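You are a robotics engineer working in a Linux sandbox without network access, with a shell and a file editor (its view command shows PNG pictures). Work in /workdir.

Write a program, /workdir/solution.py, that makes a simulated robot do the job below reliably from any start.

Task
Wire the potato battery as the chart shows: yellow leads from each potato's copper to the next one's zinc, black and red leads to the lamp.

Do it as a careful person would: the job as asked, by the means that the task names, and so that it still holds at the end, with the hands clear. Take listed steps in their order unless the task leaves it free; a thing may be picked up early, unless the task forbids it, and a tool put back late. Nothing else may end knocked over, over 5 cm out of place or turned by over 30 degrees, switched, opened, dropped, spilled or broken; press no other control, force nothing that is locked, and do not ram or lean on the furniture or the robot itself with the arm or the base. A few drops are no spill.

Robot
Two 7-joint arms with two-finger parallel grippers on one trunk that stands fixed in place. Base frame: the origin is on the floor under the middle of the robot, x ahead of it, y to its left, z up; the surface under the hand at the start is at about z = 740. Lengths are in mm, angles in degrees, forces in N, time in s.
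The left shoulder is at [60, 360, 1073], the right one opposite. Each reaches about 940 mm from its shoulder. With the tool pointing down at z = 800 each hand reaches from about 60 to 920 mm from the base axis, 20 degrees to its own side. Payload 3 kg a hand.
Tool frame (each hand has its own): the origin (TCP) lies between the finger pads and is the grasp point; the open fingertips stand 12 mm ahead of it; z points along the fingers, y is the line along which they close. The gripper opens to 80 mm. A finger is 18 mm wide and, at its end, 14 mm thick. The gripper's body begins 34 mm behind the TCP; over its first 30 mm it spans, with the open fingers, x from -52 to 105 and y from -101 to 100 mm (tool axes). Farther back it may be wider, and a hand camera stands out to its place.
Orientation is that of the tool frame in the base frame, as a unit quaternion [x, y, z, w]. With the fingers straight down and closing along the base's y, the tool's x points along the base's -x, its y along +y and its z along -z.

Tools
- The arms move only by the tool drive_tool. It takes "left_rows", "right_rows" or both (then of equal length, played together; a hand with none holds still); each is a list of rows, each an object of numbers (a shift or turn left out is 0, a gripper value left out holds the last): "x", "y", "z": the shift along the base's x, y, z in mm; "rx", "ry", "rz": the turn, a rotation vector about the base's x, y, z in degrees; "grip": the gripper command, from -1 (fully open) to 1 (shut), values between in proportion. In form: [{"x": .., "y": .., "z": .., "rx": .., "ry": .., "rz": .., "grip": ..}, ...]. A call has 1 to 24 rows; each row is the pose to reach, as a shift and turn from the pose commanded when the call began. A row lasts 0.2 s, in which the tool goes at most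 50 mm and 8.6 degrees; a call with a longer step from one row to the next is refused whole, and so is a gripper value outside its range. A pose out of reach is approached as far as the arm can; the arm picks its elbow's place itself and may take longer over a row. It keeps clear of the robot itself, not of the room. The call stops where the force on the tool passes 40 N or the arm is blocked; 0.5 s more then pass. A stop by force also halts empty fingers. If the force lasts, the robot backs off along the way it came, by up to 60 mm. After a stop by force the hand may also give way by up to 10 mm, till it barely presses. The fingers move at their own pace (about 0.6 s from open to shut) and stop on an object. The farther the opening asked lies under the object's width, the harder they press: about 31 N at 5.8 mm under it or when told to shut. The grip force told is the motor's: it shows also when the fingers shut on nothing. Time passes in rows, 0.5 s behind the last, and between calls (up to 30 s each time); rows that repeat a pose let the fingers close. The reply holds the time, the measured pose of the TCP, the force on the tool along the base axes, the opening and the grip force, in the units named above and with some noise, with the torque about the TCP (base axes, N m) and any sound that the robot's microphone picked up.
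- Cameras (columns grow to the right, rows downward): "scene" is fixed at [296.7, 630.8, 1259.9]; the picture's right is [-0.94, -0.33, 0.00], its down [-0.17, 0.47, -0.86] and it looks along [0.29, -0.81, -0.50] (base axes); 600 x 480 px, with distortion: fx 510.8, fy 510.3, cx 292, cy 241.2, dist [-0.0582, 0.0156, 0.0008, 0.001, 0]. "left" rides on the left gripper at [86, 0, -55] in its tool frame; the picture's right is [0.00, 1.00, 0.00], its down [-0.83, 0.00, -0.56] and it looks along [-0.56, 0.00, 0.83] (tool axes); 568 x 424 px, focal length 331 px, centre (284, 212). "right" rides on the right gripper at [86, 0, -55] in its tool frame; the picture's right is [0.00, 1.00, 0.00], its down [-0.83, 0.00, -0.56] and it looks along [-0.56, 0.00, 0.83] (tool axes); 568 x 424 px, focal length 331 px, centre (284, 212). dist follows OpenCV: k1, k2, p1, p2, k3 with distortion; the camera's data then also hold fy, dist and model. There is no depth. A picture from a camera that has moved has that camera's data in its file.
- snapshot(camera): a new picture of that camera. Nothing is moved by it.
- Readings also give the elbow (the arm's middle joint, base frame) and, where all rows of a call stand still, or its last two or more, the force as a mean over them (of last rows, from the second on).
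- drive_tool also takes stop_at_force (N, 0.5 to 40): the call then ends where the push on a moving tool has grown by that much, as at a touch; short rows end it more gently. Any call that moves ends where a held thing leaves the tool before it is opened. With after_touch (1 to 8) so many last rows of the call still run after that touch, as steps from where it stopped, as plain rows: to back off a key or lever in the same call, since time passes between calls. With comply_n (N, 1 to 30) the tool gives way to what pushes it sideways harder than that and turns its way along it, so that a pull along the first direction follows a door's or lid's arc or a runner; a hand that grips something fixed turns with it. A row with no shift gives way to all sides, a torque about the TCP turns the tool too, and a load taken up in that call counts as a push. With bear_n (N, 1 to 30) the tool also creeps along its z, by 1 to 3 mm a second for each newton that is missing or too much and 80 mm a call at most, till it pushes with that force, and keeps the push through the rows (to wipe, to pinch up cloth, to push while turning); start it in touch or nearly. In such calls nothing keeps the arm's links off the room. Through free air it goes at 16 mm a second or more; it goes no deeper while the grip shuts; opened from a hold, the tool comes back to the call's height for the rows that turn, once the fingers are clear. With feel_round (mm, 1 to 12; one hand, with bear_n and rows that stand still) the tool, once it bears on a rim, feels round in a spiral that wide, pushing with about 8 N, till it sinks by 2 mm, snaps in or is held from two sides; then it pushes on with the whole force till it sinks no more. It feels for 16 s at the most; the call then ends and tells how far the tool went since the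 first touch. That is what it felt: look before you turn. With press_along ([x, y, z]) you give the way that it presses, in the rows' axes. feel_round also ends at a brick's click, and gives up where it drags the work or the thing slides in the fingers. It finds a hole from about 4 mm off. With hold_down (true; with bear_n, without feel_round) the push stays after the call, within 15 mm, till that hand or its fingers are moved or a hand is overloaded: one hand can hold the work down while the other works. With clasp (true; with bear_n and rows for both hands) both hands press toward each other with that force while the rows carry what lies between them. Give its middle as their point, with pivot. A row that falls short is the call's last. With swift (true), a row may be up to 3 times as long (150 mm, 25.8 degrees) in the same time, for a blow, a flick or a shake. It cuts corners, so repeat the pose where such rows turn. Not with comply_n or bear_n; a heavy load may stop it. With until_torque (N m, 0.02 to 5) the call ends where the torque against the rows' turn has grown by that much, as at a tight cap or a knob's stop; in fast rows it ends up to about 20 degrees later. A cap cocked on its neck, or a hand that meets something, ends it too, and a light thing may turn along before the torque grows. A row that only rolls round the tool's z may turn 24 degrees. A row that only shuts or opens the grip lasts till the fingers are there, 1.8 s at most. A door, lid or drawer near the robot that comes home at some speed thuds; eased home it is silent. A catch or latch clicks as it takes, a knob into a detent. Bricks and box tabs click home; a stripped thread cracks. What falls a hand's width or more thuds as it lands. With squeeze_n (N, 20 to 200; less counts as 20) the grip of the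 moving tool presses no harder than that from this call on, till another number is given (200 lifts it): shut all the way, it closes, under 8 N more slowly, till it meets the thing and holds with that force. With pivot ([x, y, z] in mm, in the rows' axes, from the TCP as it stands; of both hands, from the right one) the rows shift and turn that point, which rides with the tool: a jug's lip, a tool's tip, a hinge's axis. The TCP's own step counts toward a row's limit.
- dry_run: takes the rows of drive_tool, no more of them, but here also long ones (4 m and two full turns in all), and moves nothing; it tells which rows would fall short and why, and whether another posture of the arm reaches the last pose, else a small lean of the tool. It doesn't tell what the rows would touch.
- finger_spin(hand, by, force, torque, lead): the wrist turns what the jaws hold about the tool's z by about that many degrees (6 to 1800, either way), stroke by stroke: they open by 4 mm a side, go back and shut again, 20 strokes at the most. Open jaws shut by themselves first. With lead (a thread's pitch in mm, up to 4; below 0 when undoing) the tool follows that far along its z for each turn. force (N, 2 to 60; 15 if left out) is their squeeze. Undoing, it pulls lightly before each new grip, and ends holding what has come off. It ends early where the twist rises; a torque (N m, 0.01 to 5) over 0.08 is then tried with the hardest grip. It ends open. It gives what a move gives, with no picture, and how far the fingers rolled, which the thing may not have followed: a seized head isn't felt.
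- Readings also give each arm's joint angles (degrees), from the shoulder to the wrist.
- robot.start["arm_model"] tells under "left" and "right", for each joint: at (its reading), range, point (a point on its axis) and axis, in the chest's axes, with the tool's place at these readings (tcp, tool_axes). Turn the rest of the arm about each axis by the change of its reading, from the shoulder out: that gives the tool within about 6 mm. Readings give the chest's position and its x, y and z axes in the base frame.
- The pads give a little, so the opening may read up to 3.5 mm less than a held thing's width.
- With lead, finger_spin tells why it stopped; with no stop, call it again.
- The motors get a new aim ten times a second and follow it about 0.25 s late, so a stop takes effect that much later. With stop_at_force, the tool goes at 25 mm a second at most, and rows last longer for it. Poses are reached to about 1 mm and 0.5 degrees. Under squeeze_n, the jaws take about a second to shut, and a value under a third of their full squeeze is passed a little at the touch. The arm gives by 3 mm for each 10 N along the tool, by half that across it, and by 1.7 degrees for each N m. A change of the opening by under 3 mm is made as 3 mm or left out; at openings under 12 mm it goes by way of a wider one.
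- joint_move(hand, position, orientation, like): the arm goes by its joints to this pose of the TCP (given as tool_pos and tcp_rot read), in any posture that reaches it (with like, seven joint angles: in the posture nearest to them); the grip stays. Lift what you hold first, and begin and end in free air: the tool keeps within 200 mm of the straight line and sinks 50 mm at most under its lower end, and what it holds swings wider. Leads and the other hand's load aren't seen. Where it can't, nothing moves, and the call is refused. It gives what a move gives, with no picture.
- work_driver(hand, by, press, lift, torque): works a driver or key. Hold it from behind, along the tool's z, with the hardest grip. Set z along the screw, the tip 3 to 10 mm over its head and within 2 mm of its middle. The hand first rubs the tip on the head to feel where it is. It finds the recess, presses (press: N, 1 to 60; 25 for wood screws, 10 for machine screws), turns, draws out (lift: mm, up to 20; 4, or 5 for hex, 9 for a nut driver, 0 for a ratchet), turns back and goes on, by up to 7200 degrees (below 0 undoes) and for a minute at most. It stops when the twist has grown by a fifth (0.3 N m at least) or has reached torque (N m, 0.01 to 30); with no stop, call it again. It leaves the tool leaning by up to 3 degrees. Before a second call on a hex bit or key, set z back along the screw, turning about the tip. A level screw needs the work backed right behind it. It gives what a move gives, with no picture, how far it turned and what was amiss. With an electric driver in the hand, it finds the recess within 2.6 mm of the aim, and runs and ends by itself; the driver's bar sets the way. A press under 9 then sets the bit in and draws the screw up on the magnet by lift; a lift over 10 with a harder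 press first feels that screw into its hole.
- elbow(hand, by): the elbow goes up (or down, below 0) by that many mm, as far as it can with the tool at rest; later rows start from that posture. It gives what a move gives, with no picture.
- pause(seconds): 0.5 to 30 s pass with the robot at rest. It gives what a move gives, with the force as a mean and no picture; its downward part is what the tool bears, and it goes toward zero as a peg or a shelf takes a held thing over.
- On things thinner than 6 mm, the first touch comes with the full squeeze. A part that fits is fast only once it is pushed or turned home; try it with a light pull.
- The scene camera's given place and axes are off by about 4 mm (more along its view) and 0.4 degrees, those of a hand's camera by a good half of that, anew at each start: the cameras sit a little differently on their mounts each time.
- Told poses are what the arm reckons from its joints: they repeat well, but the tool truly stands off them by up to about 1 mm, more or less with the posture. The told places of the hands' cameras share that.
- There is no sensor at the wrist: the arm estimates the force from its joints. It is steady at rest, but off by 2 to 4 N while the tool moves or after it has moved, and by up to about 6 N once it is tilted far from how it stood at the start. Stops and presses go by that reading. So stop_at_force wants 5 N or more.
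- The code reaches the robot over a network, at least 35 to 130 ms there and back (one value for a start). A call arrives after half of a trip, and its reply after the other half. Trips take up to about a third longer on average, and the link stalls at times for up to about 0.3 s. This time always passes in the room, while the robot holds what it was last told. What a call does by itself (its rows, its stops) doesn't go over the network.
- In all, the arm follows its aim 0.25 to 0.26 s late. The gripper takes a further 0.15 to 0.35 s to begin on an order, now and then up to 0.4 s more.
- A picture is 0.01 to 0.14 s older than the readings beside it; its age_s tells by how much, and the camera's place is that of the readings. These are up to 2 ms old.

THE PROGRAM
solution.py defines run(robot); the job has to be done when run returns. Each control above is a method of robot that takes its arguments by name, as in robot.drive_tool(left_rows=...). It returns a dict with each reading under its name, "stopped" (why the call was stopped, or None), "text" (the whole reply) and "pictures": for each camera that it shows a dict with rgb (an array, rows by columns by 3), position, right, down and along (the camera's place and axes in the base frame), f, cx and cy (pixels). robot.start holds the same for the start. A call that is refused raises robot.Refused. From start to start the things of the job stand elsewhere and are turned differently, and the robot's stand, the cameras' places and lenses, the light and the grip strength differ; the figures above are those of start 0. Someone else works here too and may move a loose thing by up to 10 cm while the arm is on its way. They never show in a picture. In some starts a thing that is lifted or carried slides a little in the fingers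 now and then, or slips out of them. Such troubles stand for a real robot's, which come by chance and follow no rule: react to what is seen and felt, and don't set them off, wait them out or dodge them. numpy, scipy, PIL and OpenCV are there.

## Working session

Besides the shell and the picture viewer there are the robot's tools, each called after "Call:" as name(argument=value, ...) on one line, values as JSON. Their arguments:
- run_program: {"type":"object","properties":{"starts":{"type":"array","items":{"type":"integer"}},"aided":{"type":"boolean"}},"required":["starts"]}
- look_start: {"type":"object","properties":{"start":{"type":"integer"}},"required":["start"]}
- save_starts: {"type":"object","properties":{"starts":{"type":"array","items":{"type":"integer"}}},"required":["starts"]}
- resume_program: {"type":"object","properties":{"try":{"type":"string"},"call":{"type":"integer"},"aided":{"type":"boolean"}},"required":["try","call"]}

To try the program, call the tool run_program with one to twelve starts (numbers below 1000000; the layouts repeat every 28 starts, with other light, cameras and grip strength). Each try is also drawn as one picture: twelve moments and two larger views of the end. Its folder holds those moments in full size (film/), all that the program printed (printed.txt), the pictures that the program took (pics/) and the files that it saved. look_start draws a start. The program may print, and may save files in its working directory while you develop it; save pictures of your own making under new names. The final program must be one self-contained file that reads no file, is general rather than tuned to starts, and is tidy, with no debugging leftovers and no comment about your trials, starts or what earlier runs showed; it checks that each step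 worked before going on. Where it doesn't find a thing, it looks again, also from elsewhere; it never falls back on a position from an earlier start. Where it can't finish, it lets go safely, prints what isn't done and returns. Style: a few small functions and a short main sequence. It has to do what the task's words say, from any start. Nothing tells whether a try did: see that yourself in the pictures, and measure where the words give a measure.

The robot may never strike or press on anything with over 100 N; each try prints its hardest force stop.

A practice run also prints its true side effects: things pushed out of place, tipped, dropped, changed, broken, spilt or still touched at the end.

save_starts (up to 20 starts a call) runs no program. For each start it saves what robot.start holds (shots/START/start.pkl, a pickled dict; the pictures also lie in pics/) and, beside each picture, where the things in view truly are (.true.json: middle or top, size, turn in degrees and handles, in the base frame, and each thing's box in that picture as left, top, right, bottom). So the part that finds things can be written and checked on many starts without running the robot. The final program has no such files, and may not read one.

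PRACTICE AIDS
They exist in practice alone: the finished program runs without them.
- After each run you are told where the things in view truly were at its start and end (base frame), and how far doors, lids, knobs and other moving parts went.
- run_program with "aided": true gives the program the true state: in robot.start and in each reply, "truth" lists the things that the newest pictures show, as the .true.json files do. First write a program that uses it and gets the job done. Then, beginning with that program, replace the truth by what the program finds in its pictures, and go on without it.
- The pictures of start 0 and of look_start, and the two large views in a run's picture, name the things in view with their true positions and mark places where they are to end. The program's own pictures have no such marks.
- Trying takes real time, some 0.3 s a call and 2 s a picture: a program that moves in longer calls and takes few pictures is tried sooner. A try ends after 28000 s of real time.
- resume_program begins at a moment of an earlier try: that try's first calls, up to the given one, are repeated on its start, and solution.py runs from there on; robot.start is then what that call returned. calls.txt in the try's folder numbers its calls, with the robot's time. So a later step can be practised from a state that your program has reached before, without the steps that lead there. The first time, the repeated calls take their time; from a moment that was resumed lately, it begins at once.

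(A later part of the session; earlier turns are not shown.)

```bash
cd /workdir && cat src/60_layout.py src/70_grasp.py
```

```text
# ---------------------------------------------------------------- what lies on the table

def survey(rig, middle):
    """Overlapping pictures of the whole table, taken by both hands."""
    pictures = []
    for row, (x, lean) in enumerate(((-200, 20), (-110, 15), (-20, 28))):
        for column in range(4)[::(-1) ** row]:
            goals = {}
            for hand, first in (("left", 455), ("right", 25)):
                eye = middle + [x, first - 135 * min(column, 3 - (hand == "left")) - 45 * (row % 2), 275]
                goals[hand] = rig.within_reach(hand, viewpoint(eye, eye + turn(Y, -lean) @ -Z, -X))
            rig.move(goals)
            pictures += [rig.look(hand) for hand in HANDS if column < 3 or hand == "right"]
    return pictures


def directions(points):
    """Each cord point's direction, and whether the cord runs evenly on both sides of it."""
    along, even = np.zeros((len(points), 3)), np.zeros(len(points), bool)
    for i, group in enumerate(cKDTree(points).query_ball_point(points, 11.0)):
        middle = points[group].mean(0)
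        spread, axes = np.linalg.eigh((points[group] - middle).T @ (points[group] - middle))
        along[i] = axes[:, 2]
        even[i] = spread[2] > 0.88 * (spread.sum() + 1) and np.linalg.norm(points[i] - middle) < 2.5
    return along, even


def lies_under(points):
    """For each cord point, whether its smooth run of cord passes under another run."""
    along, even = directions(points)
    pairs = cKDTree(points).query_pairs(26, output_type="ndarray")
    gaps = np.diff(points[pairs], axis=1)
    aside = np.linalg.norm(np.cross(gaps, along[pairs]), axis=2).max(1)
    pairs = pairs[even[pairs].all(1) & (aside < 1.5 + 0.25 * np.linalg.norm(gaps[:, 0], axis=1))]
    run = csgraph.connected_components(sparse.coo_matrix((np.ones(len(pairs)), pairs.T), (len(points),) * 2))[1]
    middles, owner = points[pairs].mean(1), run[pairs[:, 0]]
    overlapping = cKDTree(middles[:, :2]).query_ball_point(middles[:, :2], 2.5)
    covered = [np.any((middles[group, 2] > middles[i, 2] + 3) & (owner[group] != owner[i])) for i, group in enumerate(overlapping)]
    return np.bincount(owner, covered, len(points))[run] > 2


def cord_ends(points):
    """The places where traced cords end, each with its outward direction."""
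    ends = []
    for point, group in zip(points, cKDTree(points).query_ball_point(points, 14.0)):
        outward = point - points[group].mean(0)
        last = np.linalg.norm(outward) > 4 and ((points[group] - point) @ unit(outward)).max() < 0.8
        if last and all(np.linalg.norm(point - end) > 8 for end, _ in ends):
            ends.append((point, unit(outward)))
    return ends


class Layout:
    """The cords and loose plugs that a survey shows; seated are the holes that have a plug in them."""

    def __init__(self, pictures, scenery, seated):
        self.pictures, self.scenery, self.seated, self.plugs = pictures, scenery, np.reshape(seated, (-1, 3)), []
        self.cords = {colour: trace_cords(pictures, scenery, colour) for colour in COLOURS}
        self.find_racked()
        for kind in ("copper", "red", "black"):
            self.find_lying(kind)
        bodies = cKDTree(np.reshape([plug.at(np.arange(-10.0, 32, 3)) for plug in self.plugs], (-1, 3)))
        self.cords = {colour: points[bodies.query(points)[0] > RADIUS] for colour, points in self.cords.items()}

    def views(self, point):
        return sorted((p for p in self.pictures if self.scenery.shows(p, point)), key=lambda p: np.linalg.norm(p.eye - point))[:6]

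    def is_new(self, point):
        known = [plug.middle for plug in self.plugs] + [*(self.seated + 8 * Z), *(self.seated + 20 * Z), *self.scenery.board.point(LAMP_FITTINGS)]
        return all(np.linalg.norm(point - other) > 11 for other in known) and len(self.views(point)) > 1

    def standing(self, hole, kind):
        """The upright plug in or over a hole that fits the pictures best."""
        middles = hole + box_points((-1.5, 0, 1.5), (-1.5, 0, 1.5), BODY / 2 + np.arange(-2.0, 16))
        scores = likeness(self.views(hole + BODY * Z) or self.pictures, kind, middles, np.tile(-Z, (len(middles), 1)), 1.2)
        return Plug(kind, middles[scores.argmax()], -Z, scores.max())

    def is_empty(self, hole, kind):
        """Whether the pictures show the bare hole, or nothing like a plug in it."""
        sightings = sum(find_hole(p, hole, 2.5) is not None for p in self.pictures if self.scenery.shows(p, hole + 2 * Z))
        return sightings > 3 or self.standing(hole, kind).score < 0.4

    def find_racked(self):
        for hole in self.scenery.rack_holes:
            plug = max((self.standing(hole, kind) for kind in ("copper", "red", "black", "zinc")), key=lambda plug: plug.score)
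            if plug.score > 0.6:
                self.plugs.append(self.with_cord(plug, [-1]))

    def find_lying(self, kind, steepest=0.8):
        maps = [blob_map(picture, kind, 330) for picture in self.pictures]
        peaks = [np.argwhere((image >= cv2.dilate(image, np.ones((11, 11)))) & (image > 0.55))[:, ::-1] for image in maps]
        points, scores = sweep(self.pictures, maps, peaks, self.scenery, np.arange(5.0, 75, 2), 0)
        tried = []
        for point in points[np.argsort(-scores)][:np.sum(scores > 0.45)]:
            if len(tried) < 16 and all(np.linalg.norm(point - other) > 8 for other in tried) and self.is_new(point):
                tried.append(point)
                plug = fit_plug(self.views(point), kind, point, np.zeros(3), 2.0, 1.0)
                if plug.score > (0.87 if kind == "black" else 0.8) and abs(plug.axis[2]) < steepest and self.is_new(plug.middle):
                    self.plugs.append(self.with_cord(plug, (-1, 1)))

    def find_zinc(self, colour, wanted, steepest=0.8):
        """Grey plugs look much like the table, so they are sought only at those ends of the cords where one is wanted."""
        fits = [fit_at_end(self.views(end), "zinc", end, outward) for end, outward in cord_ends(self.cords[colour])
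                if wanted(end) and self.is_new(end + 21 * outward)]
        for plug in sorted(fits, key=lambda plug: -plug.score):
            if plug.score > 0.65 and abs(plug.axis[2]) < steepest and self.is_new(plug.middle):
                round_it = plug.at(np.linspace(-11, 11, 6))[:, None] + np.outer((-8, -4, 4, 8), unit(np.cross(plug.axis, Z)))
                plug.score -= 0.5 * np.mean([p.lookup(cord_map(p, "yellow"), round_it).max(1) for p in self.views(plug.middle)])
                if plug.score > 0.67:
                    self.plugs.append(self.with_cord(plug, (-1, 1), [colour]))

    def with_cord(self, plug, ends, colours=None):
        """The plug, turned so that its cord is behind it, with the cord's colour noted."""
        def evidence(colour, end):
            stub = np.mean([p.lookup(cv2.dilate(cord_map(p, colour), np.ones((3, 3))), plug.at(end * np.array([22.0, 25.0, 28.0])))
                            for p in self.views(plug.middle)])
            beyond = np.sum(np.linalg.norm(self.cords[colour] - plug.at(end * 45.0), axis=1) < 14)
            return stub * (0.4 + 0.6 * min(beyond / 4, 1))

        colours = colours or (["yellow", LAMP_LEAD[plug.kind]] if plug.kind in LAMP_LEAD else [plug.kind])
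        plug.colour, end = max(itertools.product(colours, ends), key=lambda option: evidence(*option))
        if len(colours) > 1 and evidence(plug.colour, end) < 0.1:
            plug.colour = None
        plug.axis = -end * plug.axis
        return plug

    def busyness(self, points):
        """How much the pictures vary round each point; bare surfaces are even."""
        seen = np.array([np.where(self.scenery.shows(p, points), p.lookup(edge_map(p), points), np.inf) for p in self.pictures])
        return np.minimum(np.sort(seen, 0)[1], 1.0)


@kept
def edge_map(picture):
    smooth = cv2.GaussianBlur(picture.log, (0, 0), 1.0)
    return cv2.morphologyEx(smooth, cv2.MORPH_GRADIENT, np.ones((5, 5))).max(2)


# ---------------------------------------------------------------- choosing a grasp

HOUSING = np.r_[box_points((-19, 0, 19), np.linspace(-97, 97, 17), [-34]), box_points((-24, 24), (-100, 0, 100), [-100]),
                box_points((-50, -36), (-16, 0, 16), (-50, -85)), box_points((70, 86, 103), (-13, 0, 13), [-44]),
                box_points((35, 52), [0], [-65]), box_points((-44, 44), (-30, 30), (-110, -200))]


def finger_points(opening):
    half = np.r_[box_points((-9, 0, 9), opening / 2 + np.array([0, 7, 14]), [12]), box_points((-9, 9), [opening / 2 + 14], [-8]),
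                 box_points((-9, 9), [opening / 2 + 21], [-17]), box_points((-9, 9), [opening / 2 + 27], [-27])]
    return np.r_[half, half * [1, -1, 1], box_points((-9, 9), [0], [12])]


class Grasp:
    """A way to take a lead: by a plug, or else by its cord at the target point."""

    def __init__(self, target, plug, position, R, opening, cost):
        self.target, self.plug, self.position, self.R, self.opening, self.cost = target, plug, position, R, opening, cost
        self.ready = False


class GraspFinder:
    """Tries hand poses round the plugs and cords of a layout against the scenery."""
    TILTS = [(turn(Y, pitch) @ turn(X, lean), 0.4 * abs(pitch) + 0.7 * abs(lean))
             for pitch in (0, -4, 4, -10, 10, -20, 20) for lean in (0, -4, 4, -10, 10, -20, 20)]
    # Where the target lies between the pads (aside, ahead), and what that costs.
    HOLDS = {"standing": [(0, 7, 0)], "cord": [(0, 6, 0), (0, 8.5, 1.5), (0, 10.6, 3)], "across": [(0, 3, 0), (0, 6.3, 1.5), (0, 8, 3)],
             "lengthwise": [(aside, 8.5, 4 * abs(aside)) for aside in (0, -4, 4, -8, 8, -12, 12)]}

    def __init__(self, layout):
        self.layout, self.scenery, self.seated, self.loose = layout, layout.scenery, layout.seated, layout.plugs
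        wired = list(self.seated + (BODY + 22) * Z)
        heights = self.scenery.with_posts(wired + [plug.middle + 8 * Z for plug in self.loose if plug.axis[2] < -0.8])
        self.tight, self.wide = (cv2.dilate(heights, cv2.getStructuringElement(cv2.MORPH_ELLIPSE, (size, size))) for size in (3, 7))
        self.bare = cv2.dilate(self.scenery.with_posts(wired), np.ones((2, 2)))

    def poses(self, target, along, plug, skews=(0, -25, 25, -45, 45)):
        """The best free pose for each way of turning the hand round a target."""
        standing = abs(along[2]) > 0.8
        heading = np.degrees(np.arctan2(along[1], along[0]))
        for skew, side in itertools.product(range(-75, 91, 15) if standing else skews, (0, 180)):
            off = 0 if standing else np.radians(abs(skew))
            opening = min(18 * abs(np.tan(off)) + (13 if plug else 3) / abs(np.cos(off)) + (8 if plug else 10), 66)
            holds = self.HOLDS["standing" if standing else "cord" if not plug else "across" if off < 1 else "lengthwise"]
            options = list(itertools.product(self.TILTS[:1] if standing else self.TILTS, holds))
            Rs = frame(-Z, turn(Z, heading + skew + side) @ X) @ np.array([M for (M, _), _ in options])
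            places = target - np.einsum("nij,nj->ni", Rs, [(aside, 0, depth) for _, (aside, depth, _) in options])
            fingers = self.clearance(places, Rs, finger_points(opening), self.bare if standing else self.tight)
            housing, margin = (self.clearance(places, Rs, HOUSING, heights) for heights in (self.tight, self.wide))
            costs = [tilt[1] + hold[2] for tilt, hold in options] + 2 * np.clip(6 - margin, 0, 5) + 50 * (margin < 1) + 35 * off + 40 * (off > 1)
            costs = np.where((fingers > -0.4) & (housing > 1), costs, np.inf)
            best = costs.argmin()
            if np.isfinite(costs[best]):
                yield Grasp(target, plug, places[best], Rs[best], opening, costs[best])

    def clearance(self, places, Rs, points, heights):
        points = places[:, None] + points @ Rs.transpose(0, 2, 1)
        return (points[..., 2] - self.scenery.height(points, heights)).min(1)

    def resting(self, point, radius):
        """The point, set onto the surface where it is nearly on it."""
        floor = self.scenery.height(point) + radius
        return np.r_[point[:2], floor if point[2] < floor + 1.5 else point[2]]

    def on_body(self, plug):
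        """Grasps across a plug's body; where there is little room for that, also from tip to sleeve."""
        grasps = list(self.poses(self.resting(plug.middle, RADIUS), plug.axis, plug))
        if all(grasp.cost > 70 for grasp in grasps) and abs(plug.axis[2]) < 0.4:
            grasps += self.poses(self.resting(plug.at((TIP - SLEEVE) / 2), RADIUS), plug.axis, plug, (-60, 60, -70, 70, -80, 80, 90))
        return grasps

    def plug_grasps(self, colour):
        """Grasps on the loose plugs of one colour of lead; those that stand in a rack come first."""
        for plug in (plug for plug in self.loose if plug.colour == colour):
            for grasp in self.on_body(plug):
                grasp.cost += (plug.kind == "zinc") * (30 + 2000 * max(0.78 - plug.score, 0)) - 150 * (plug.axis[2] < -0.8)
                yield grasp

    def free_end_grasps(self, plug):
        """Grasps on or next to one plug; best are those at its shoulder with its tip towards the camera."""
        for along in (10, 7):
            for grasp in self.poses(self.resting(plug.at(along), RADIUS), plug.axis, plug):
                grasp.cost, grasp.ready = grasp.cost + 10 - along, True
                if grasp.R[:, 0] @ plug.axis > 0.8:
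                    yield grasp
        for grasp in self.on_body(plug):
            grasp.cost += 160 + 100 * (grasp.R[:, 0] @ plug.axis < -0.5)
            yield grasp
        points = self.layout.cords[plug.colour]
        to_end = cord_distance(points, plug.at(-24), 4.5 if plug.colour == "yellow" else 7.0)
        for i, grasp in self.pinches(points, to_end < 110):
            grasp.cost += 200 + 2 * max(to_end[i] - 45, 0) + 60 * (grasp.R[:, 0] @ (plug.at(-20) - grasp.target) < 0)
            yield grasp

    def tether_grasps(self, colour, anchor, before):
        """Grasps far out on the cord that leaves the anchor; what lay there before or leads to another plug is not part of it."""
        points, others = self.layout.cords[colour], self.seated[np.linalg.norm(self.seated - anchor, axis=1) > 1]
        fresh = cKDTree(before).query(points)[0] > 2.5
        points = points[fresh & (cord_distance(points, others + CORD_OUTLET) > 160)] if colour == "yellow" else points
        to_anchor = cord_distance(points, anchor + CORD_OUTLET, 9.0)
        for i, grasp in self.pinches(points, (to_anchor > 190) & (to_anchor < CORD + 40)):
            grasp.cost += 600 + abs(CORD - 50 - to_anchor[i])
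            yield grasp

    def pinches(self, points, allowed):
        """Grasps at even stretches of the allowed cord points, each with its point's number."""
        along, even = directions(points)
        usable = np.flatnonzero(even & (np.abs(along[:, 2]) < 0.7) & allowed)
        for i in usable[np.unique(points[usable] // 8, axis=0, return_index=True)[1]]:
            target = self.resting(points[i], 1.5)
            for grasp in list(self.poses(target, along[i], None)) or self.poses(target, along[i], None, (-60, 60, -69, 69)):
                grasp.cost += 10 * (target[2] < self.scenery.height(target) + 3)
                yield i, grasp

    def maybe_wired(self, points, before):
        """Which cord points a wired lead could reach, and that did not lie there before the wiring began."""
        in_reach = cKDTree(self.seated + (BODY + SLEEVE) * Z).query(points, 2)[0].sum(1) < CORD
        moved = cKDTree(before).query(points)[0] > 4
        return in_reach & np.array([moved[group].mean() > 0.3 for group in cKDTree(points).query_ball_point(points, 15.0)], bool)

    def cord_grasps(self, colour, before):
        """Grasps on the cords, best near a lead's end; short pieces and what may be wired already are in doubt."""
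        points = self.layout.cords[colour]
        to_end = cord_distance(points, [plug.at(-24) for plug in self.loose if plug.colour == colour])
        to_wired = cord_distance(points, self.seated + CORD_OUTLET)
        doubt = 150 * (piece_sizes(points) < 20) + self.maybe_wired(points, before) * np.where(to_end < 70, 100, 500) * (colour == "yellow")
        for i, grasp in self.pinches(points, to_wired > np.minimum(2 * to_end, 200)):
            from_end = min(to_end[i], abs(CORD - to_end[i])) if np.isfinite(to_end[i]) else 90
            grasp.cost += 30 + 0.7 * max(from_end - 50, 0) + doubt[i]
            yield grasp

    def crowding(self, grasp):
        """What else would come between or under the fingers."""
        def count(points, reach):
            x, y, z = np.abs((points - grasp.position) @ grasp.R - [0, 0, -20]).T
            return np.sum((x < 11) & (y < grasp.opening / 2 + reach) & (z < 34))

        cords = np.concatenate(list(self.layout.cords.values()))
        own = np.linalg.norm(cords - grasp.target, axis=1) < (8 if grasp.plug else 0)
        if not grasp.plug:
            own = cord_distance(cords, [grasp.target], 4.5) < 20
        plugs = np.reshape([plug.at(np.arange(-18.0, 31, 4)) for plug in self.loose if plug is not grasp.plug], (-1, 3))
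        soles = grasp.position + box_points((-6, 0, 6), np.outer((-1, 1), grasp.opening / 2 + np.array([4, 11])).ravel(), [10]) @ grasp.R.T
        busy = np.clip(self.layout.busyness(soles) / 0.2 - 1, 0, 1).mean()
        return 70 * (count(cords[~own], 0) > 1) + 25 * (count(cords[~own], 14) > 1) + 300 * (count(plugs, 19) > 0) + 50 * busy

    def urgency(self, targets, colour):
        """Leads near the potatoes get harder to take as the plugs go in, so they come first; above all those behind the board."""
        points = self.layout.cords[colour]
        x, y, _ = self.scenery.local(points).T
        behind = points[cord_distance(points, points[(x > 100) & (x < 160) & (np.abs(y - 20) < 170)]) < 150]
        x, y, _ = self.scenery.local(targets).T
        near = np.select([(np.abs(y) > 235) | (x > 190), x > 60, x > -110], [0, 70, 50], 15)
        return near + 170 * (cKDTree(behind).query(targets)[0] < 35)

    def burden(self, grasps, colour):
        """A lead under another one drags that along, and near the table's front edge may throw it off."""
        points = np.concatenate([self.layout.cords[shade] for shade in COLOURS if shade in (colour, "yellow", "red")])
        on_cord = np.reshape([grasp.plug.at(-30) if grasp.plug else grasp.target for grasp in grasps], (-1, 3))
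        under = cKDTree(points[lies_under(points)]).query(on_cord)[0] < [15 if grasp.plug else 5 for grasp in grasps]
        return under * np.where(self.scenery.local(on_cord)[:, 0] < -110, 80, 30)

    def ranked(self, found, colour, failures):
        """The grasps, best first; places where one failed come late."""
        targets = np.reshape([grasp.target for grasp in found], (-1, 3))
        for grasp, urgency in zip(found, self.urgency(targets, colour) - self.burden(found, colour)):
            grasp.cost += sum(cost * (np.linalg.norm(grasp.target - place) < reach) for place, reach, cost in failures) - urgency
        found = sorted(found, key=lambda grasp: grasp.cost)[:400]
        for grasp in found:
            grasp.cost += self.crowding(grasp)
        return sorted(found, key=lambda grasp: grasp.cost)


def cord_distance(points, ends, reach=7.0):
    """Each point's distance along the cords from the nearest of the ends."""
    gaps, nearest = cKDTree(points).query(np.reshape(ends, (-1, 3)))
    if not np.any(gaps < 14):
        return np.full(len(points), np.inf)
    return csgraph.dijkstra(links(points, reach), indices=nearest[gaps < 14], min_only=True)
```

```bash
cd /workdir && cat src/75_take.py src/80_pass.py
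```

```text
# ---------------------------------------------------------------- getting ready

def rest(hand):
    return np.array([360.0, 530 * SIDE[hand], 1070]), frame(-Z, -X)


def find_board(rig):
    """The middle of the potatoes, looked for from one place after another."""
    for shift in ([0, 0, 0], [100, 0, 30], [0, 150, 30], [0, -150, 30], [-80, 0, 30]):
        eyes = {"left": np.array([430.0, 100, 1160]) + shift, "right": np.array([430.0, -260, 1160]) + shift}
        rig.move({hand: viewpoint(eye, eye + [110, -40 * SIDE[hand], -420], -X) for hand, eye in eyes.items()})
        middle = rough_board([rig.look(hand) for hand in HANDS])
        if middle is not None:
            return middle
    raise Setback("the board was not seen")


def circle_board(rig, hand, middle):
    """Pictures of the potatoes from several sides, for the camera's calibration."""
    side, pictures = SIDE[hand], []
    rig.move({OTHER[hand]: rest(OTHER[hand])})
    for bearing, radius in ((120, 60), (75, 170), (30, 30), (140, 40), (215, 150)):
        outward, target = turn(Z, side * bearing) @ X, middle + 30 * side * Y
        rig.move({hand: rig.within_reach(hand, viewpoint(target + radius * outward + 230 * Z, target + 20 * outward, outward))})
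        pictures.append(rig.look(hand))
    return pictures


def get_ready(rig, aside):
    """Calibrates the cameras and maps what stands on the table; the views are set aside by some way."""
    middle = find_board(rig)
    overview = survey(rig, middle + aside * Y)
    pictures = overview + [picture for hand in HANDS for picture in circle_board(rig, hand, middle + aside * Y)]
    board, rig.correction = calibrate(pictures, middle)
    rig.tint = {hand: tint_of([p for p in pictures if p.hand == hand], board) for hand in HANDS}
    for picture in pictures:
        picture.tint = rig.tint[picture.hand]
    return Scenery(board, overview)


# ---------------------------------------------------------------- taking a lead up

def way_to(rig, scenery, hand, position, R):
    """The stations on the way from rest to a pose over the table: the hand turns well clear of chart and wall."""
    above = np.r_[position[:2], scenery.table + 320]
    clear = above - X * max(scenery.local(above)[0] - 70, 0)
    return [rig.within_reach(hand, (clear, R)), rig.within_reach(hand, (above, R)), (position + 70 * Z, R), (position, R)]


def choose_grasp(rig, scenery, grasps, handicap):
    """The best grasp that one of the arms can make."""
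    options = [(grasp.cost + handicap[hand] + max(stretch - 740, 0), grasp, hand)
               for grasp in grasps for hand in HANDS if (stretch := rig.stretch(hand, (grasp.position, grasp.R))) < 790]
    for _, grasp, hand in sorted(options, key=lambda option: option[0])[:80]:
        if rig.can_go(hand, way_to(rig, scenery, hand, grasp.position, grasp.R)):
            return grasp, hand
    raise Setback("no way was found to take hold of a lead")


def creep(rig, hand, goal, step, limit):
    """Goes straight to a point in short steps; tells whether it got there without meeting a force."""
    position, R = rig.aim[hand]
    count = int(np.linalg.norm(goal - position) / step) + 1
    for part in np.array_split(np.linspace(position, goal, count + 1)[1:], (count - 1) // 24 + 1):
        if rig.drive({hand: [(point, R) for point in part]}, stop_at_force=limit):
            return False
    return True


def still_there(picture, grasp, colour):
    """Whether a close picture shows the plug or the cord where the survey had it."""
    image = plug_map(picture, grasp.plug.kind) if grasp.plug else cord_map(picture, colour)
    points = grasp.plug.at(np.array([-8.0, 0, 8])) if grasp.plug else grasp.target
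    return picture.lookup(cv2.dilate(image, np.ones((11, 11))), points).mean() > 0.3


def close_on(rig, scenery, hand, grasp, colour):
    """Brings a hand down on a lead and closes it."""
    rig.grip(hand, grasp.opening)
    for station in way_to(rig, scenery, hand, grasp.position, grasp.R)[:-1]:
        rig.move({hand: station})
    if not still_there(rig.look(hand), grasp, colour):
        raise Setback("the lead is no longer where it was seen")
    reached = creep(rig, hand, grasp.position + 8 * Z, 20, 8)
    if not (reached and any(creep(rig, hand, grasp.position + rise * Z, 1.0, 18) for rise in (0 if grasp.plug else -0.7, 2.5))):
        rep(rig, hand, 'down %s' % (rig.pose(hand)[0] - grasp.position))  # dev
        raise Setback("the hand met something above the lead")
    try:
        width = rig.grip(hand, 0)
        note(rig, 'closed', width, rig.force(hand))  # dev
        if not (2 < width < max(grasp.opening - 10, 16) if grasp.plug else width < 5):
            raise Setback(f"the fingers missed their aim (they are {width} mm apart)")
    except Setback:
        rig.grip(hand, grasp.opening)
        raise


def lift(rig, scenery, hand):
    """Raises a lead gently, away from the table's edges; one that is caught somewhere is set down again."""
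    position, R = rig.aim[hand]
    x, y, _ = scenery.local(position)
    inward = scenery.point([(max(x, -75), y, 150 - POTATO_TOP), (np.clip(x, -60, 110), max(y, -370), 400 - POTATO_TOP)])
    stations = [position + 60 * Z, *(rig.within_reach(hand, (point, R))[0] for point in inward[int(x > -75):])]
    for count, goal in enumerate(stations):
        if not creep(rig, hand, goal, 20, 7):
            rep(rig, hand, 'lift')  # dev
            rig.look(hand)  # dev
            for station in [*stations[:count][::-1], position + 25 * Z]:
                creep(rig, hand, station, 20, 10)
            release(rig, scenery, hand)
            raise Setback("the lead got caught or slipped as it was lifted")
        rig.look(hand)  # dev


def release(rig, scenery, hand):
    """Lets go and draws back; above the plugs the fingers open wide, so that no cord stays hanging on them."""
    if rig.shut[hand] or rig.width(hand) < 10:
        rig.grip(hand, rig.width(hand) + 12)
    across_rows = abs(rig.aim[hand][1][:, 1] @ scenery.board.R[:, 0]) > 0.92
    rig.shift(hand, max(scenery.table + (100 if across_rows else 120) - rig.aim[hand][0][2], 5) * Z, 15)
    rig.grip(hand, 80)
    rig.shift(hand, 45 * Z, 20)


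def emptiest(scenery, things, strips):
    """Of some strips across the table, the one with the fewest things in it."""
    y = scenery.local(things)[:, 1]
    return min(strips, key=lambda strip: np.exp(-((y - strip) / 35) ** 2).sum())


def park(rig, scenery, hand, things):
    """Lays the lead in a hand out straight at that hand's end of the table."""
    y, R = emptiest(scenery, things, np.arange(380, 441, 10) if hand == "left" else np.arange(-325, -386, -10)), rest(hand)[1]
    hold_up(rig, scenery, hand)
    for x, height in ((-100, 480), (-100, 310), (10, 150)):
        rig.move({hand: (scenery.point([x, y, height - POTATO_TOP]), R)}, 25)
    spot = rig.within_reach(hand, (scenery.point([130, y, 48 - POTATO_TOP]), R))[0]
    creep(rig, hand, spot, 20, 8)
    release(rig, scenery, hand)
    return spot


def lay_in_front(rig, scenery, hand, anchor, things):
    """Sets down the free end of a lead that is plugged in at the anchor in front of the board, as far as the cord lets it."""
    near = np.clip(scenery.local(anchor)[1], -100, 130)
    y = emptiest(scenery, things[scenery.local(things)[:, 0] < -100], near + np.array([0, -25, 25, -50, 50]))
    position, R = rig.aim[hand]
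    height = np.clip(position[2], scenery.table + 150, scenery.table + 190)
    rig.move({hand: (np.r_[position[:2], max(position[2], height)], R)}, 25)
    rig.move({hand: (np.r_[(position[:2] + anchor[:2]) / 2, height], rest(hand)[1])}, 25)
    for station in scenery.point([(-135, y, 140 - POTATO_TOP), (-145, y, 90 - POTATO_TOP), (-135, y, 22 - POTATO_TOP)]):
        if not creep(rig, hand, station, 20, 7):
            break
    spot = rig.aim[hand][0]
    release(rig, scenery, hand)
    return spot


# ---------------------------------------------------------------- passing a lead between the hands

def hang_point(scenery, hand):
    return np.array([np.clip(scenery.board.middle[0] + 40, 510, 580), 70 * SIDE[hand], scenery.table + 590])


def sideways(hand, pitch=0.0):
    """Tool axes that point at the other hand's side, pitched down, with the camera underneath."""
    return turn(X, SIDE[hand] * pitch) @ frame(-SIDE[hand] * Y, -Z)


def upright(hand, scenery):
    """Tool axes for plugging in: fingers down, the camera on the far side from the other hand."""
    return scenery.board.R @ frame(-Z, SIDE[hand] * Y)


def hold_up(rig, scenery, hand):
    """Lets the lead in a hand hang free over the middle of the table."""
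    position, R = rig.aim[hand][0], upright(hand, scenery)
    if position[2] < scenery.table + 480:
        rig.move({hand: rig.within_reach(hand, (np.r_[position[:2], scenery.table + 520], rig.aim[hand][1]))}, 30)
    rig.move({hand: (hang_point(scenery, hand), R)}, 30)


def look_across(rig, hand, target, back, spread):
    """Three pictures of what hangs at a target, from side by side."""
    pictures = []
    for aside in (0, -spread, spread):
        rig.move({hand: (target + back * SIDE[hand] * Y + aside * X, sideways(hand))})
        pictures.append(rig.look(hand))
    return pictures


def hangs_clear(plugs, cord, top):
    """Whether the lowest of the plugs hangs well below the rest, as the end of a single lead does."""
    lowest = top[2] - plugs[0].middle[2]
    second = max([top[2] - plug.middle[2] for plug in plugs[1:] if plug.score > 0.78], default=0)
    below = (cord[:, 2] < plugs[0].middle[2] - 30) & (np.linalg.norm((cord - plugs[0].middle)[:, :2], axis=1) < 50)
    return 140 < lowest < CORD + 75 and second < max(min(lowest - 20, CORD + 80 - lowest), 80) and below.sum() < 13


def find_hanging(rig, hand, colour, kinds):
    """The lowest plug of the lead that hangs from the other hand; where none is seen, it may still be swinging."""
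    top = rig.aim[OTHER[hand]][0]
    for below, back in ((290, 220), (230, 170), (300, 160)):
        pictures = look_across(rig, hand, top - below * Z, back, 70)
        cords = {shade: hanging_cord(pictures, shade, top) for shade in COLOURS}
        plugs = hanging_plugs(pictures, cords[colour], kinds)
        note(rig, 'hang', *[v for p in plugs for v in (p.kind, p.score, (p.middle - top).round(), round(angle(p.axis, -Z)))], [len(c) for c in cords.values()])  # dev
        if any(len(cord) > 40 for shade, cord in cords.items() if shade != colour):
            raise Setback("another lead hangs on this one")
        if plugs and hangs_clear(plugs, np.concatenate(list(cords.values())), top):
            return plugs[0]
        if plugs and plugs[0].score > 0.8 and top[2] - plugs[0].middle[2] > 230:
            break
        rig.wait(1 if plugs else 20)
    raise Setback("no plug was seen hanging clear")


def side_grip(hand, plug):
    """Tool axes for taking a hanging plug from the side."""
    ahead = -SIDE[hand] * Y
    return frame(ahead - plug.axis * (ahead @ plug.axis), plug.axis)


def best_spin(rig, hand, plug):
    """How far the other hand should turn the hanging plug for an easy grasp, with a strip edge-on."""
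    def cost(spin):
        turned = plug.in_room((np.zeros(3), turn(Z, spin)))
        R = side_grip(hand, turned)
        askew, rise, roll = np.degrees(np.arcsin([abs(turned.strip @ R[:, 1]), R[2, 2], abs(R[2, 1])]))
        awkward = max(askew - 25, 0) + max(rise - 15, 0) + max(-rise - 30, 0) + 0.5 * max(roll - 25, 0)
        return 0.3 * askew + awkward + 0.1 * abs(spin) + 10 * (spin != 0)

    holder = OTHER[hand]
    position, R = rig.aim[holder]
    spins = sorted(range(-180, 180, 5), key=cost)
    return next((spin for spin in spins if rig.plan(holder, (position, turn(Z, spin) @ R))[2] > 6), 0)


def look_closely(rig, hand, plug):
    pictures = look_across(rig, hand, plug.middle, 75, 45)
    rough = fit_plug(pictures, plug.kind, plug.middle, unit(plug.axis - 0.2 * Z), 4.0, 0.3)
    plug = sharpen(pictures, rough)
    if plug.kind == "copper":
        plug.strip = strip_direction(pictures, plug)
    note(rig, 'near', plug.kind, rough.score, plug.score, plug.axis, plug.strip, true_error(rig, plug))  # dev
    if rough.score < 0.6:
        raise LostFromSight("the hanging plug was lost from sight")
    return plug


def present(rig, hand, plug):
    """Has the hanging plug turned to suit the hand; returns it as seen from close by."""
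    holder = OTHER[hand]
    for tries_left in (3, 2, 1, 0):
        plug = look_closely(rig, hand, plug)
        spin = best_spin(rig, hand, plug)
        if not spin or not tries_left:
            return plug
        note(rig, 'spin', spin)  # dev
        top, R = rig.aim[holder]
        rig.move({hand: (plug.middle + 130 * SIDE[hand] * Y, sideways(hand))})
        for part, rise in ((0.5, 15), (1, 0)):
            M = turn(Z, part * spin)
            rig.move({holder: (plug.middle + M @ (top - plug.middle) + rise * Z, M @ R)})
        rig.wait(1.5)
        plug = Plug(plug.kind, plug.middle, M @ plug.axis)


def catch(rig, hand, colour, kinds):
    """Takes the lowest hanging plug from the side, at its shoulder; returns it in the tool's axes."""
    for _ in range(4):
        rig.grip(hand, 80)
        try:
            plug = present(rig, hand, find_hanging(rig, hand, colour, kinds))
        except LostFromSight:
            continue
        R, shoulder = side_grip(hand, plug), plug.at(BODY / 2 + 0.5)
        rig.move({hand: (shoulder - 60 * R[:, 2], R)})
        rig.grip(hand, 32)
        rig.move({hand: (shoulder, R)}, 15)
        rig.grip(hand, 0)
        if rig.has_plug(hand):
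            rig.look(hand)  # dev
            return plug.in_tool((shoulder, R))
        note(rig, 'recatch', rig.width(hand))  # dev
        rig.grip(hand, 40)
        rig.move({hand: (shoulder - 80 * R[:, 2], R)})
    raise Setback("the hanging plug could not be caught")


def swing_round(rig, scenery, hand, height, offset):
    """The hand that has caught a plug tips over and goes to a height, while the other comes round to an offset from it."""
    holder = OTHER[hand]
    position, above = rig.aim[hand][0], rig.aim[holder][0] - rig.aim[hand][0]
    spans = np.linalg.norm(above), np.linalg.norm(offset)
    halfway = unit(unit(above) + unit(offset)) * min(0.8 * spans[0], spans[1])
    for part, apart in ((0.25, (halfway + 0.8 * above) * 0.55), (0.55, halfway), (1, offset)):
        station = position + part * (scenery.table + height - position[2]) * Z
        rig.move({hand: (station, sideways(hand, V_PITCH * part)), holder: (station + apart, upright(holder, scenery))}, 30)
        if not rig.has_plug(hand):
            raise Setback("the plug slipped from the fingers")


def take_over(rig, scenery, hand):
    """The other hand lowers its end of the lead, lets go and draws back."""
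    holder = OTHER[hand]
    span = 0.78 * np.linalg.norm(rig.aim[holder][0] - rig.aim[hand][0])
    apart = np.clip(span, 135, 175)
    swing_round(rig, scenery, hand, 520, apart * SIDE[holder] * Y - np.sqrt(max(span ** 2 - apart ** 2, 0)) * Z)
    rig.grip(holder, 80)
    rig.shift(holder, (260 - apart) * SIDE[holder] * Y + 50 * Z)


def grip_behind(rig, giver, held):
    """The pose in which the other hand takes the giver's plug by its rear half, just clear of the giver's fingers."""
    edge = np.r_[box_points([-9], [0], np.arange(-27, 13)), box_points(np.arange(-9, 10), [0], [12])] - held.middle * [1, 0, 1]
    along = min(edge[np.abs(edge @ np.cross(held.axis, Y)) < 9.5] @ held.axis, default=np.inf) - 13.5
    if abs(along) > 18 or held.axis[0] < 0.6:
        raise Setback("the plug has slid too far in the fingers")
    plug = held.in_room(rig.pose(giver))
    return plug.at(along), frame(plug.axis, -rig.pose(giver)[1][:, 2])


def look_from_behind(rig, hand, held):
    """Brings a hand up to the plug that the other holds; returns the plug as it sits there now."""
    giver, pictures = OTHER[hand], []
    goal, R = grip_behind(rig, giver, held)
    rig.move({hand: (goal - 150 * R[:, 2], R)})
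    rig.grip(hand, 36)
    for aside in (-40, 40, 0):
        rig.move({hand: (goal - 60 * R[:, 2] + aside * R[:, 1], R)})
        pictures.append(rig.look(hand))
    if not rig.has_plug(giver):
        raise Setback("the plug slipped from the fingers")
    plug = held.in_room(rig.pose(giver))
    rough = max((fit_plug(pictures, plug.kind, plug.middle, plug.axis, *wide) for wide in ((2.0, 0.1), (5.0, 0.3))), key=lambda fit: fit.score)
    seen = sharpen(pictures, rough).in_tool(rig.pose(giver))
    seen.axis = seen.clamped().axis
    note(rig, 'behind', rough.score, seen.score, seen.middle, seen.axis[2], true_error(rig, seen.in_room(rig.pose(giver)), rig.pose(giver)[1]))  # dev
    return seen if rough.score > 0.5 else held


def measure_strip(rig, hand, held):
    """The direction of the held copper strip's width, from both hands' pictures."""
    giver, pictures = OTHER[hand], [rig.look(hand)]
    position, R = rig.aim[giver]
    for by in (0 * X, -45 * Y, 45 * Y, -45 * X):
        rig.move({giver: (position + R @ by, R)})
        pictures.append(rig.look(giver))
    return strip_direction(pictures, sharpen(pictures[1:], held.in_room(rig.pose(hand)))) @ rig.pose(hand)[1]


def hand_over(rig, hand, held):
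    """Takes the plug from the other hand, from behind and along its axis; returns it in the tool's axes."""
    giver = OTHER[hand]
    for _ in range(3):
        held = look_from_behind(rig, hand, held)
        goal, R = grip_behind(rig, giver, held)
        rig.move({hand: (goal - 48 * R[:, 2], R)})
        rig.move({hand: (goal, R)}, 10)
        rig.grip(hand, 0)
        if rig.has_plug(hand):
            taken = held.in_room(rig.pose(giver)).in_tool(rig.pose(hand)).clamped()
            rig.grip(giver, 36)
            rig.shift(giver, 20 * R[:, 2] - 70 * rig.aim[giver][1][:, 2], 20)
            if taken.kind == "copper":
                taken.strip = measure_strip(rig, hand, taken)
            rig.shift(giver, 190 * SIDE[giver] * Y)
            note(rig, 'taken', rig.width(hand), taken.middle, taken.axis[0], taken.strip)  # dev
            return taken
        note(rig, 'regrip', rig.width(hand))  # dev
        rig.look(hand)  # dev
        rig.grip(hand, 36)
        rig.move({hand: (goal - 150 * R[:, 2], R)}, 20)
    raise Setback("the plug could not be handed over")
```

```bash
cd /workdir && cat src/40_cords.py src/50_plugs.py src/55_hanging.py
```

```text
# ---------------------------------------------------------------- cords

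@kept
def cord_map(picture, colour):
    """From 0 to 1: how much each pixel looks like the middle of a cord of that colour."""
    if colour == "yellow":
        value = (picture.yellow - 1.2 * np.maximum(picture.warm - 0.2, 0)) / 0.3
    elif colour == "red":
        value = (picture.warm - 1.6 * np.maximum(picture.yellow, 0)) / 0.4
    else:
        value = -(picture.light + 1.5 * np.maximum(np.abs(picture.warm) + np.abs(picture.yellow) - 0.2, 0)) / 0.6
    value = cv2.GaussianBlur(value, (0, 0), 1.0)
    ridge = cv2.morphologyEx(value, cv2.MORPH_TOPHAT, cv2.getStructuringElement(cv2.MORPH_ELLIPSE, (13, 13)))
    if colour == "black":
        ridge *= np.abs(picture.warm) + np.abs(picture.yellow) < 0.3
    else:
        ridge *= value > 0.4
    peak = cv2.dilate(ridge, np.ones((5, 5)))
    return ridge / np.maximum(peak, 0.7) * picture.clear


def sweep(pictures, maps, seeds, scenery, rise, pool):
    """Slides each picture's seed pixels along their rays till the other pictures' maps agree.

    Seeds within pool pixels of each other vote together. Returns the points and their scores.
    """
    found, scores = [np.zeros((0, 3))], [np.zeros(0)]
    for picture, pixels in zip(pictures, seeds):
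        low = scenery.local(picture.on_level(pixels, scenery.table + 20))
        pixels = pixels[(np.abs(low[:, 0] - 35) < 275) & (np.abs(low[:, 1] - 30) < 500)]
        if not len(pixels):
            continue
        points = picture.on_level(pixels[:, None], scenery.table + rise)
        votes, seen = np.zeros((2,) + points.shape[:2])
        for other, image in zip(pictures, maps):
            if other is not picture and np.linalg.norm(other.eye - picture.eye) < 260:
                shown = scenery.shows(other, points)
                votes += shown * other.lookup(image, points)
                seen += shown
        score = votes / np.maximum(seen + 0.4, 2.4) * (points[..., 2] > scenery.height(points) - 2) - rise / 2000
        near = np.linalg.norm(pixels[:, None] - pixels, axis=2) <= pool
        score = (2 * near @ score / near.sum(1, keepdims=True) + score) / 3
        best = np.arange(len(pixels)), score.argmax(1)
        rival = np.where(np.abs(rise - rise[best[1], None]) > (7 if pool else 25), score, 0).max(1)
        found.append(points[best])
        scores.append(score[best] * (score[best] > rival + 0.07))
    return np.concatenate(found), np.concatenate(scores)


def crest_pixels(image):
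    crest = (image >= cv2.dilate(image, np.ones((1, 5)))) | (image >= cv2.dilate(image, np.ones((5, 1))))
    pixels = np.argwhere(crest & (image > 0.6))[:, ::-1]
    return pixels[np.unique(pixels // 3, axis=0, return_index=True)[1]]


def trace_cords(pictures, scenery, colour):
    """Points along the cords of one colour."""
    maps = [cord_map(picture, colour) for picture in pictures]
    rise = np.r_[np.arange(0.5, 60, 1.0), np.arange(60, 200, 2.0)]
    points, scores = sweep(pictures, maps, [crest_pixels(image) for image in maps], scenery, rise, 7)
    on_table = np.abs(scenery.local(points)[:, 1] - 31) < 482
    return thin_out(points[(scores > 0.5) & on_table & (cKDTree(scenery.board.point(LAMP_FITTINGS)).query(points)[0] > 17)])


def thin_out(points):
    """Averages the points along each cord and drops stray ones."""
    if len(points) < 10:
        return np.zeros((0, 3))
    groups = [group for group in cKDTree(points).query_ball_point(points, 3.0) if len(group) > 2]
    points = np.array([points[group].mean(0) for group in groups]).reshape(-1, 3)
    points = points[np.unique(points // 2.5, axis=0, return_index=True)[1]]
    return points[piece_sizes(points) > 9]


def piece_sizes(points):
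    """For each point, the number of points in its connected piece of cord."""
    _, piece = csgraph.connected_components(links(points))
    return np.bincount(piece)[piece]


def links(points, reach=7.0):
    tree = cKDTree(points)
    return tree.sparse_distance_matrix(tree, reach).tocsr()


# ---------------------------------------------------------------- plugs

@kept
def plug_map(picture, kind):
    """From 0 to 1: how much each pixel has the colour of such a plug's body."""
    def near(warm, yellow, warm_spread, yellow_spread):
        return np.exp(-(((picture.warm - warm) / warm_spread) ** 2 + ((picture.yellow - yellow) / yellow_spread) ** 2) ** 2 / 2)

    if kind == "copper":
        return near(0.58, 0.62, 0.22, 0.3) * np.clip((picture.light - 3.5) / 0.4, 0, 1)
    if kind == "red":
        return near(1.0, 0.05, 0.42, 0.22)
    if kind == "black":
        return near(0, 0, 0.15, 0.15) * np.clip((4.55 - picture.light) / 0.35, 0, 1)
    return near(0, 0, 0.09, 0.09) * np.clip((picture.light - 3.9) / 0.3, 0, 1)


class Plug:
    """A plug as seen: the middle of its body, its axis (towards the tip) and how well it fits the pictures.

    A copper plug also has the direction of its strip's width; for round pins that is zero.
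    """

    def __init__(self, kind, middle, axis, score=0.0, strip=np.zeros(3)):
        self.kind, self.middle, self.axis, self.score, self.strip, self.colour = kind, middle, axis, score, strip, None

    def at(self, along):
        return self.middle + np.multiply.outer(along, self.axis)

    def in_tool(self, pose):
        return Plug(self.kind, (self.middle - pose[0]) @ pose[1], self.axis @ pose[1], self.score, self.strip @ pose[1])

    def clamped(self):
        """The plug, given in a tool's axes, as the closed pads align it."""
        return Plug(self.kind, self.middle * [1, 0, 1], unit(self.axis * [1, 0, 1]), self.score, self.strip)

    def in_room(self, pose):
        return Plug(self.kind, pose[0] + pose[1] @ self.middle, pose[1] @ self.axis, self.score, pose[1] @ self.strip)


def outline_of_body():
    """Points round the body's outline: along its axis (-1 to 1), across it, and on its end faces' rims."""
    rim = np.radians([15, 35, 55, 125, 145, 165])
    sides = [(along, across, 0) for along in np.linspace(-0.8, 0.8, 5) for across in (-1, 1)]
    return np.array(sides + [(end, np.cos(a), end * np.sin(a)) for end in (-1, 1) for a in rim])


OUTLINE = outline_of_body()


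def plug_fit(picture, colour, middles, axes, blur):
    """How well each pose explains one picture, and how much of it the picture shows."""
    view = middles - picture.eye
    gap = blur * np.linalg.norm(view[0]) / picture.f
    across = unit(np.cross(axes, view))
    rim = np.cross(across, axes) * -np.sign((axes * view).sum(1))[:, None]
    basis = np.stack([axes, across, rim], 1)

    def pixels(local):
        return picture.project(middles[:, None] + np.asarray(local, float) @ basis)

    def contrast(a, b):
        return np.tanh(np.linalg.norm(sample(picture.log, a) - sample(picture.log, b), axis=-1) / 0.5)

    size = np.array([BODY / 2, RADIUS, RADIUS])
    inner, outer, core = pixels(OUTLINE * (size - gap)), pixels(OUTLINE * (size + gap)), pixels(OUTLINE * size * 0.55)
    pin, left, right = (pixels([(BODY / 2 + along, off, 0) for along in (6, 9, 12, 15)]) for off in (0, -5, 5))
    sleeve = pixels([(-BODY / 2 - along, off, 0) for along in (2, 5) for off in (-1.5, 1.5)])
    edge = contrast(inner, outer) + sample(colour, inner) - 0.7 * sample(colour, outer) + 0.5 * sample(colour, core)
    ends = 0.3 * np.minimum(contrast(pin, left), contrast(pin, right)).mean(1) + 0.15 * sample(colour, sleeve).mean(1)
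    shown = sample(picture.clear, outer)
    return ((edge * shown).mean(1) + ends * shown.mean(1)) / 2.5, shown.mean(1)


def search(scores, poses, blurs):
    """Draws ever narrower round the best poses (middle and axis); returns the very best and its score."""
    draw = np.random.default_rng(0).normal
    for blur in blurs:
        poses[:, 3:] = unit(poses[:, 3:])
        score = scores(poses, blur)
        best = poses[np.argsort(-score)[:30]]
        alike = best * np.where(best[:, 3:] @ best[0, 3:] < 0, -1, 1)[:, None] ** [0, 0, 0, 1, 1, 1]
        scatter = np.linalg.cholesky(np.cov(alike.T) + np.diag(np.repeat([0.1, 0.005], 3) ** 2))
        drawn = best[np.minimum(np.abs(draw(size=280) * 10), 29).astype(int)] + 0.7 * draw(size=(280, 6)) @ scatter.T
        poses = np.r_[best, drawn, best * [1, 1, 1, -1, -1, -1]]
    return best[0, :3], best[0, 3:], score.max()


def scattered(middle, axis, spread, lean):
    shifts, leans = np.random.default_rng(1).normal(size=(2, 1200, 3))
    return np.c_[middle + shifts * spread, axis + leans * lean]


def likeness(pictures, kind, middles, axes, blur):
    fits = np.array([plug_fit(picture, plug_map(picture, kind), middles, axes, blur) for picture in pictures])
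    return fits[:, 0].sum(0) / np.maximum(fits[:, 1].sum(0), 0.7 * len(pictures))


def fit_plug(pictures, kind, middle, axis, spread, lean):
    """The pose near a guess that explains the pictures' colours best."""
    def scores(poses, blur):
        return likeness(pictures, kind, poses[:, :3], poses[:, 3:], blur) - (poses[:, 3:] @ axis < 0)

    return Plug(kind, *search(scores, scattered(middle, axis, spread, lean), np.geomspace(np.clip(spread, 1.5, 3.5), 1.2, 9)))


def fit_at_end(pictures, kind, end, along):
    """The plug at a cord's end, where the cord may be kinked."""
    def scores(poses, blur):
        return likeness(pictures, kind, poses[:, :3], poses[:, 3:], blur) - (poses[:, 3:] @ along < -0.1)

    fits = []
    for lean, offsets in ((0.3, [21]), (0.7, [21]), (0.35, [8, -5, -17])):
        poses = scattered(end, along, 4.0, lean)
        poses[:, :3] += np.resize(offsets, (len(poses), 1)) * unit(poses[:, 3:])
        fits.append(search(scores, poses, np.geomspace(3.5, 1.2, 9)))
    return Plug(kind, *max(fits, key=lambda fit: fit[2]))


@functools.lru_cache
def sharp_edges(kind, from_behind):
    """Points on a plug's edges with their outward normals: along the axis, across it, and towards the far front rim."""
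    def arc(along, radius, side, degrees):
        return [(along, radius * c, radius * s, 0.72 * s, c, 0.72 * s)
                for c, s in zip(np.cos(np.radians(degrees)), side * np.sin(np.radians(degrees)))]

    def flanks(alongs, radius):
        return [(along, side * radius, 0, 0, side, 0) for along in alongs for side in (-1, 1)]

    rows = flanks(np.linspace(-9, 11, 5), RADIUS) + arc(13, RADIUS, 1, (25, 45, 65, 115, 135, 155))
    rows += arc(-12.3, 6.3, -1, (20, 35, 50, 130, 145, 160))
    if from_behind:
        rows += arc(-12, 6.3, 1, (45, 75, 105, 135)) + arc(-20.1, 2.4, -1, (20, 45, 135, 160)) + flanks([-18.6], 2.6)
    else:
        rows += arc(13, RADIUS, -1, range(30, 151, 20))
    rows += [(REACH, across, 1.8 * (kind == "copper"), 0.72, 0, 0.72) for across in (-0.3, -0.1, 0.1, 0.3)]
    return np.array(rows + flanks((22, 25.5), 1.7) * (kind != "copper"))


def sharpness(picture, kind, poses, blur):
    """How strongly a close picture changes across the edges of a plug in each pose."""
    middles, axes = poses[:, :3], poses[:, 3:]
    view = middles - picture.eye
    gap, from_behind = blur * np.linalg.norm(view[0]) / picture.f, bool(axes[0] @ view[0] > 0)
    across, edges = unit(np.cross(axes, view)), sharp_edges(kind, from_behind)
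    basis = np.stack([axes, across, np.cross(across, axes) * (-1 if from_behind else 1)], 1)
    inner, outer = (picture.lookup(picture.log, middles[:, None] + (edges[:, :3] + k * gap * edges[:, 3:]) @ basis) for k in (-1, 1))
    step = np.linalg.norm(inner - outer, axis=-1)
    return (step / (step + 0.3)).mean(1)


def sharpen(pictures, plug):
    """The plug's pose, made exact by its edges in close pictures."""
    def scores(poses, blur):
        return np.mean([sharpness(picture, plug.kind, poses, blur) for picture in pictures], 0) - (poses[:, 3:] @ plug.axis < 0.9)

    return Plug(plug.kind, *search(scores, scattered(plug.middle, plug.axis, 1.2, 0.08), np.geomspace(2.5, 0.9, 10)))


def fit_held(picture, pose, plug):
    """A plug between the pads, in the tool's axes; it may have slid or swivelled there from where it was."""
    position, R = pose
    grey = np.exp(-((picture.warm / 0.16) ** 2 + (picture.yellow / 0.16) ** 2) ** 2 / 2)
    colour = grey if plug.kind in ("zinc", "black") else np.clip(picture.warm / 0.2 - 0.75, 0, 1)
    inside = np.r_[box_points((-12, -4, 4), (-4.5, 4.5), [0]), box_points([-12], (-3.5, 3.5), (-4, 4)), box_points((-15, -18), (-2, 2), [0])]

    def scores(poses, blur):
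        middles, axes = position + poses[:, :3] @ R.T, poses[:, 3:] @ R.T
        basis = np.stack([axes, np.broadcast_to(R[:, 1], axes.shape), np.cross(axes, R[:, 1])], 1)
        filled = picture.lookup(colour, middles[:, None] + inside @ basis).mean(1)
        skew = 0.004 * poses[:, 1] ** 2 + 12 * poses[:, 4] ** 2 + (poses[:, 3:] @ plug.axis < 0.6)
        return sharpness(picture, plug.kind, np.c_[middles, axes], blur) + 0.4 * (filled - 1) - skew

    def unmoved(poses, blur):
        change = (poses - np.r_[plug.middle, plug.axis]) * [1, 0, 1, 33, 0, 33]
        return scores(poses, blur) + 0.055 - 0.01 * (change ** 2).sum(1)

    fits = []
    for judge, swivel, spread in ((unmoved, 0, 0.8), (scores, 0, 1.5), (scores, 0, 4.0), (scores, -16, 3.0), (scores, 16, 3.0)):
        M = turn(Y, swivel)
        poses = scattered(M @ plug.middle, M @ plug.axis, [spread, 0.6, spread], [0.03 * spread, 0.005, 0.03 * spread])
        fits.append(search(judge, poses, np.geomspace(2.2, 0.9, 10)))
    return Plug(plug.kind, *max(fits, key=lambda fit: fit[2]), plug.strip)


def blob_map(picture, kind, distance):
    """Peaks at 1 in the middle of patches that have a plug's colour and are at least as wide."""
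    colour, size = plug_map(picture, kind), 3.5 * picture.f / distance
    return (cv2.GaussianBlur(colour, (0, 0), size) - cv2.GaussianBlur(colour, (0, 0), 4 * size)) * 1.6 * picture.clear


# ---------------------------------------------------------------- what hangs in the air

def hanging_cord(pictures, colour, top):
    """Points along the cord of one colour that hangs from a point; the pictures look along y."""
    maps, found = [cord_map(picture, colour) for picture in pictures], []
    for picture, image in zip(pictures, maps):
        rays = picture.ray(crest_pixels(image))[:, None]
        points = picture.eye + rays * (top[1] + np.arange(-90.0, 90)[:, None] - picture.eye[1]) / rays[..., 1:2]
        score = np.min([other.lookup(seen, points) for other, seen in zip(pictures, maps)], 0)
        score *= (np.abs(points[..., 0] - top[0]) < 90) & (np.abs(points[..., 2] - top[2] + 230) < 200)
        found.append(points[np.arange(len(points)), score.argmax(1)][score.max(1) > 0.45])
    return thin_out(np.concatenate(found))


def hanging_plugs(pictures, cord, kinds):
    """The plugs at a hanging cord's lower ends, the lowest first."""
    ends = [point for point, group in zip(cord, cKDTree(cord).query_ball_point(cord, 9.0)) if point[2] <= cord[group, 2].min()]
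    plugs = []
    for end, kind in itertools.product(sorted(ends, key=lambda point: point[2])[:5], kinds):
        plug = fit_at_end(pictures, kind, end, -Z)
        if plug.score > 0.6:
            plugs.append(plug)
    distinct = [plug for plug in plugs if all(np.linalg.norm(plug.middle - other.middle) > 10 or other.score <= plug.score for other in plugs)]
    return sorted(distinct, key=lambda plug: plug.middle[2])


def strip_direction(pictures, plug):
    """The direction of a copper strip's width, from how wide it looks in each picture."""
    first = unit(np.cross(plug.axis, X))
    options = np.array([turn(plug.axis, roll) @ first for roll in range(0, 180, 2)])
    offsets, shifts, score = np.arange(-8, 8.1, 0.2), np.arange(-1.2, 1.25, 0.1)[:, None], 0
    for picture in pictures:
        across = unit(np.cross(plug.axis, plug.middle - picture.eye))
        patch = picture.lookup(picture.log, plug.at(BODY / 2 + np.arange(7.0, 14, 0.5))[:, None] + offsets[:, None] * across)
        step = np.pad(np.linalg.norm(np.median(patch[:, 4:] - patch[:, :-4], 0), axis=1), 2)
        warm, yellow = patch[..., 0] - patch[..., 1], patch[..., 1] - patch[..., 2]
        copper = np.cumsum(np.median(np.clip((warm - 0.28) / 0.15, -1, 1) * (yellow > warm / 4), 0))
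        facing = np.abs(options @ across)
        half = 3.55 * facing + 0.7 * np.sqrt(1 - facing ** 2)
        edges = sum(np.interp(shifts + side * half, offsets, step / (step + 0.25) + side * 0.07 * copper) for side in (-1, 1))
        score = score + (edges - 0.2 * shifts ** 2).max(0)
    return options[score.argmax()]
```

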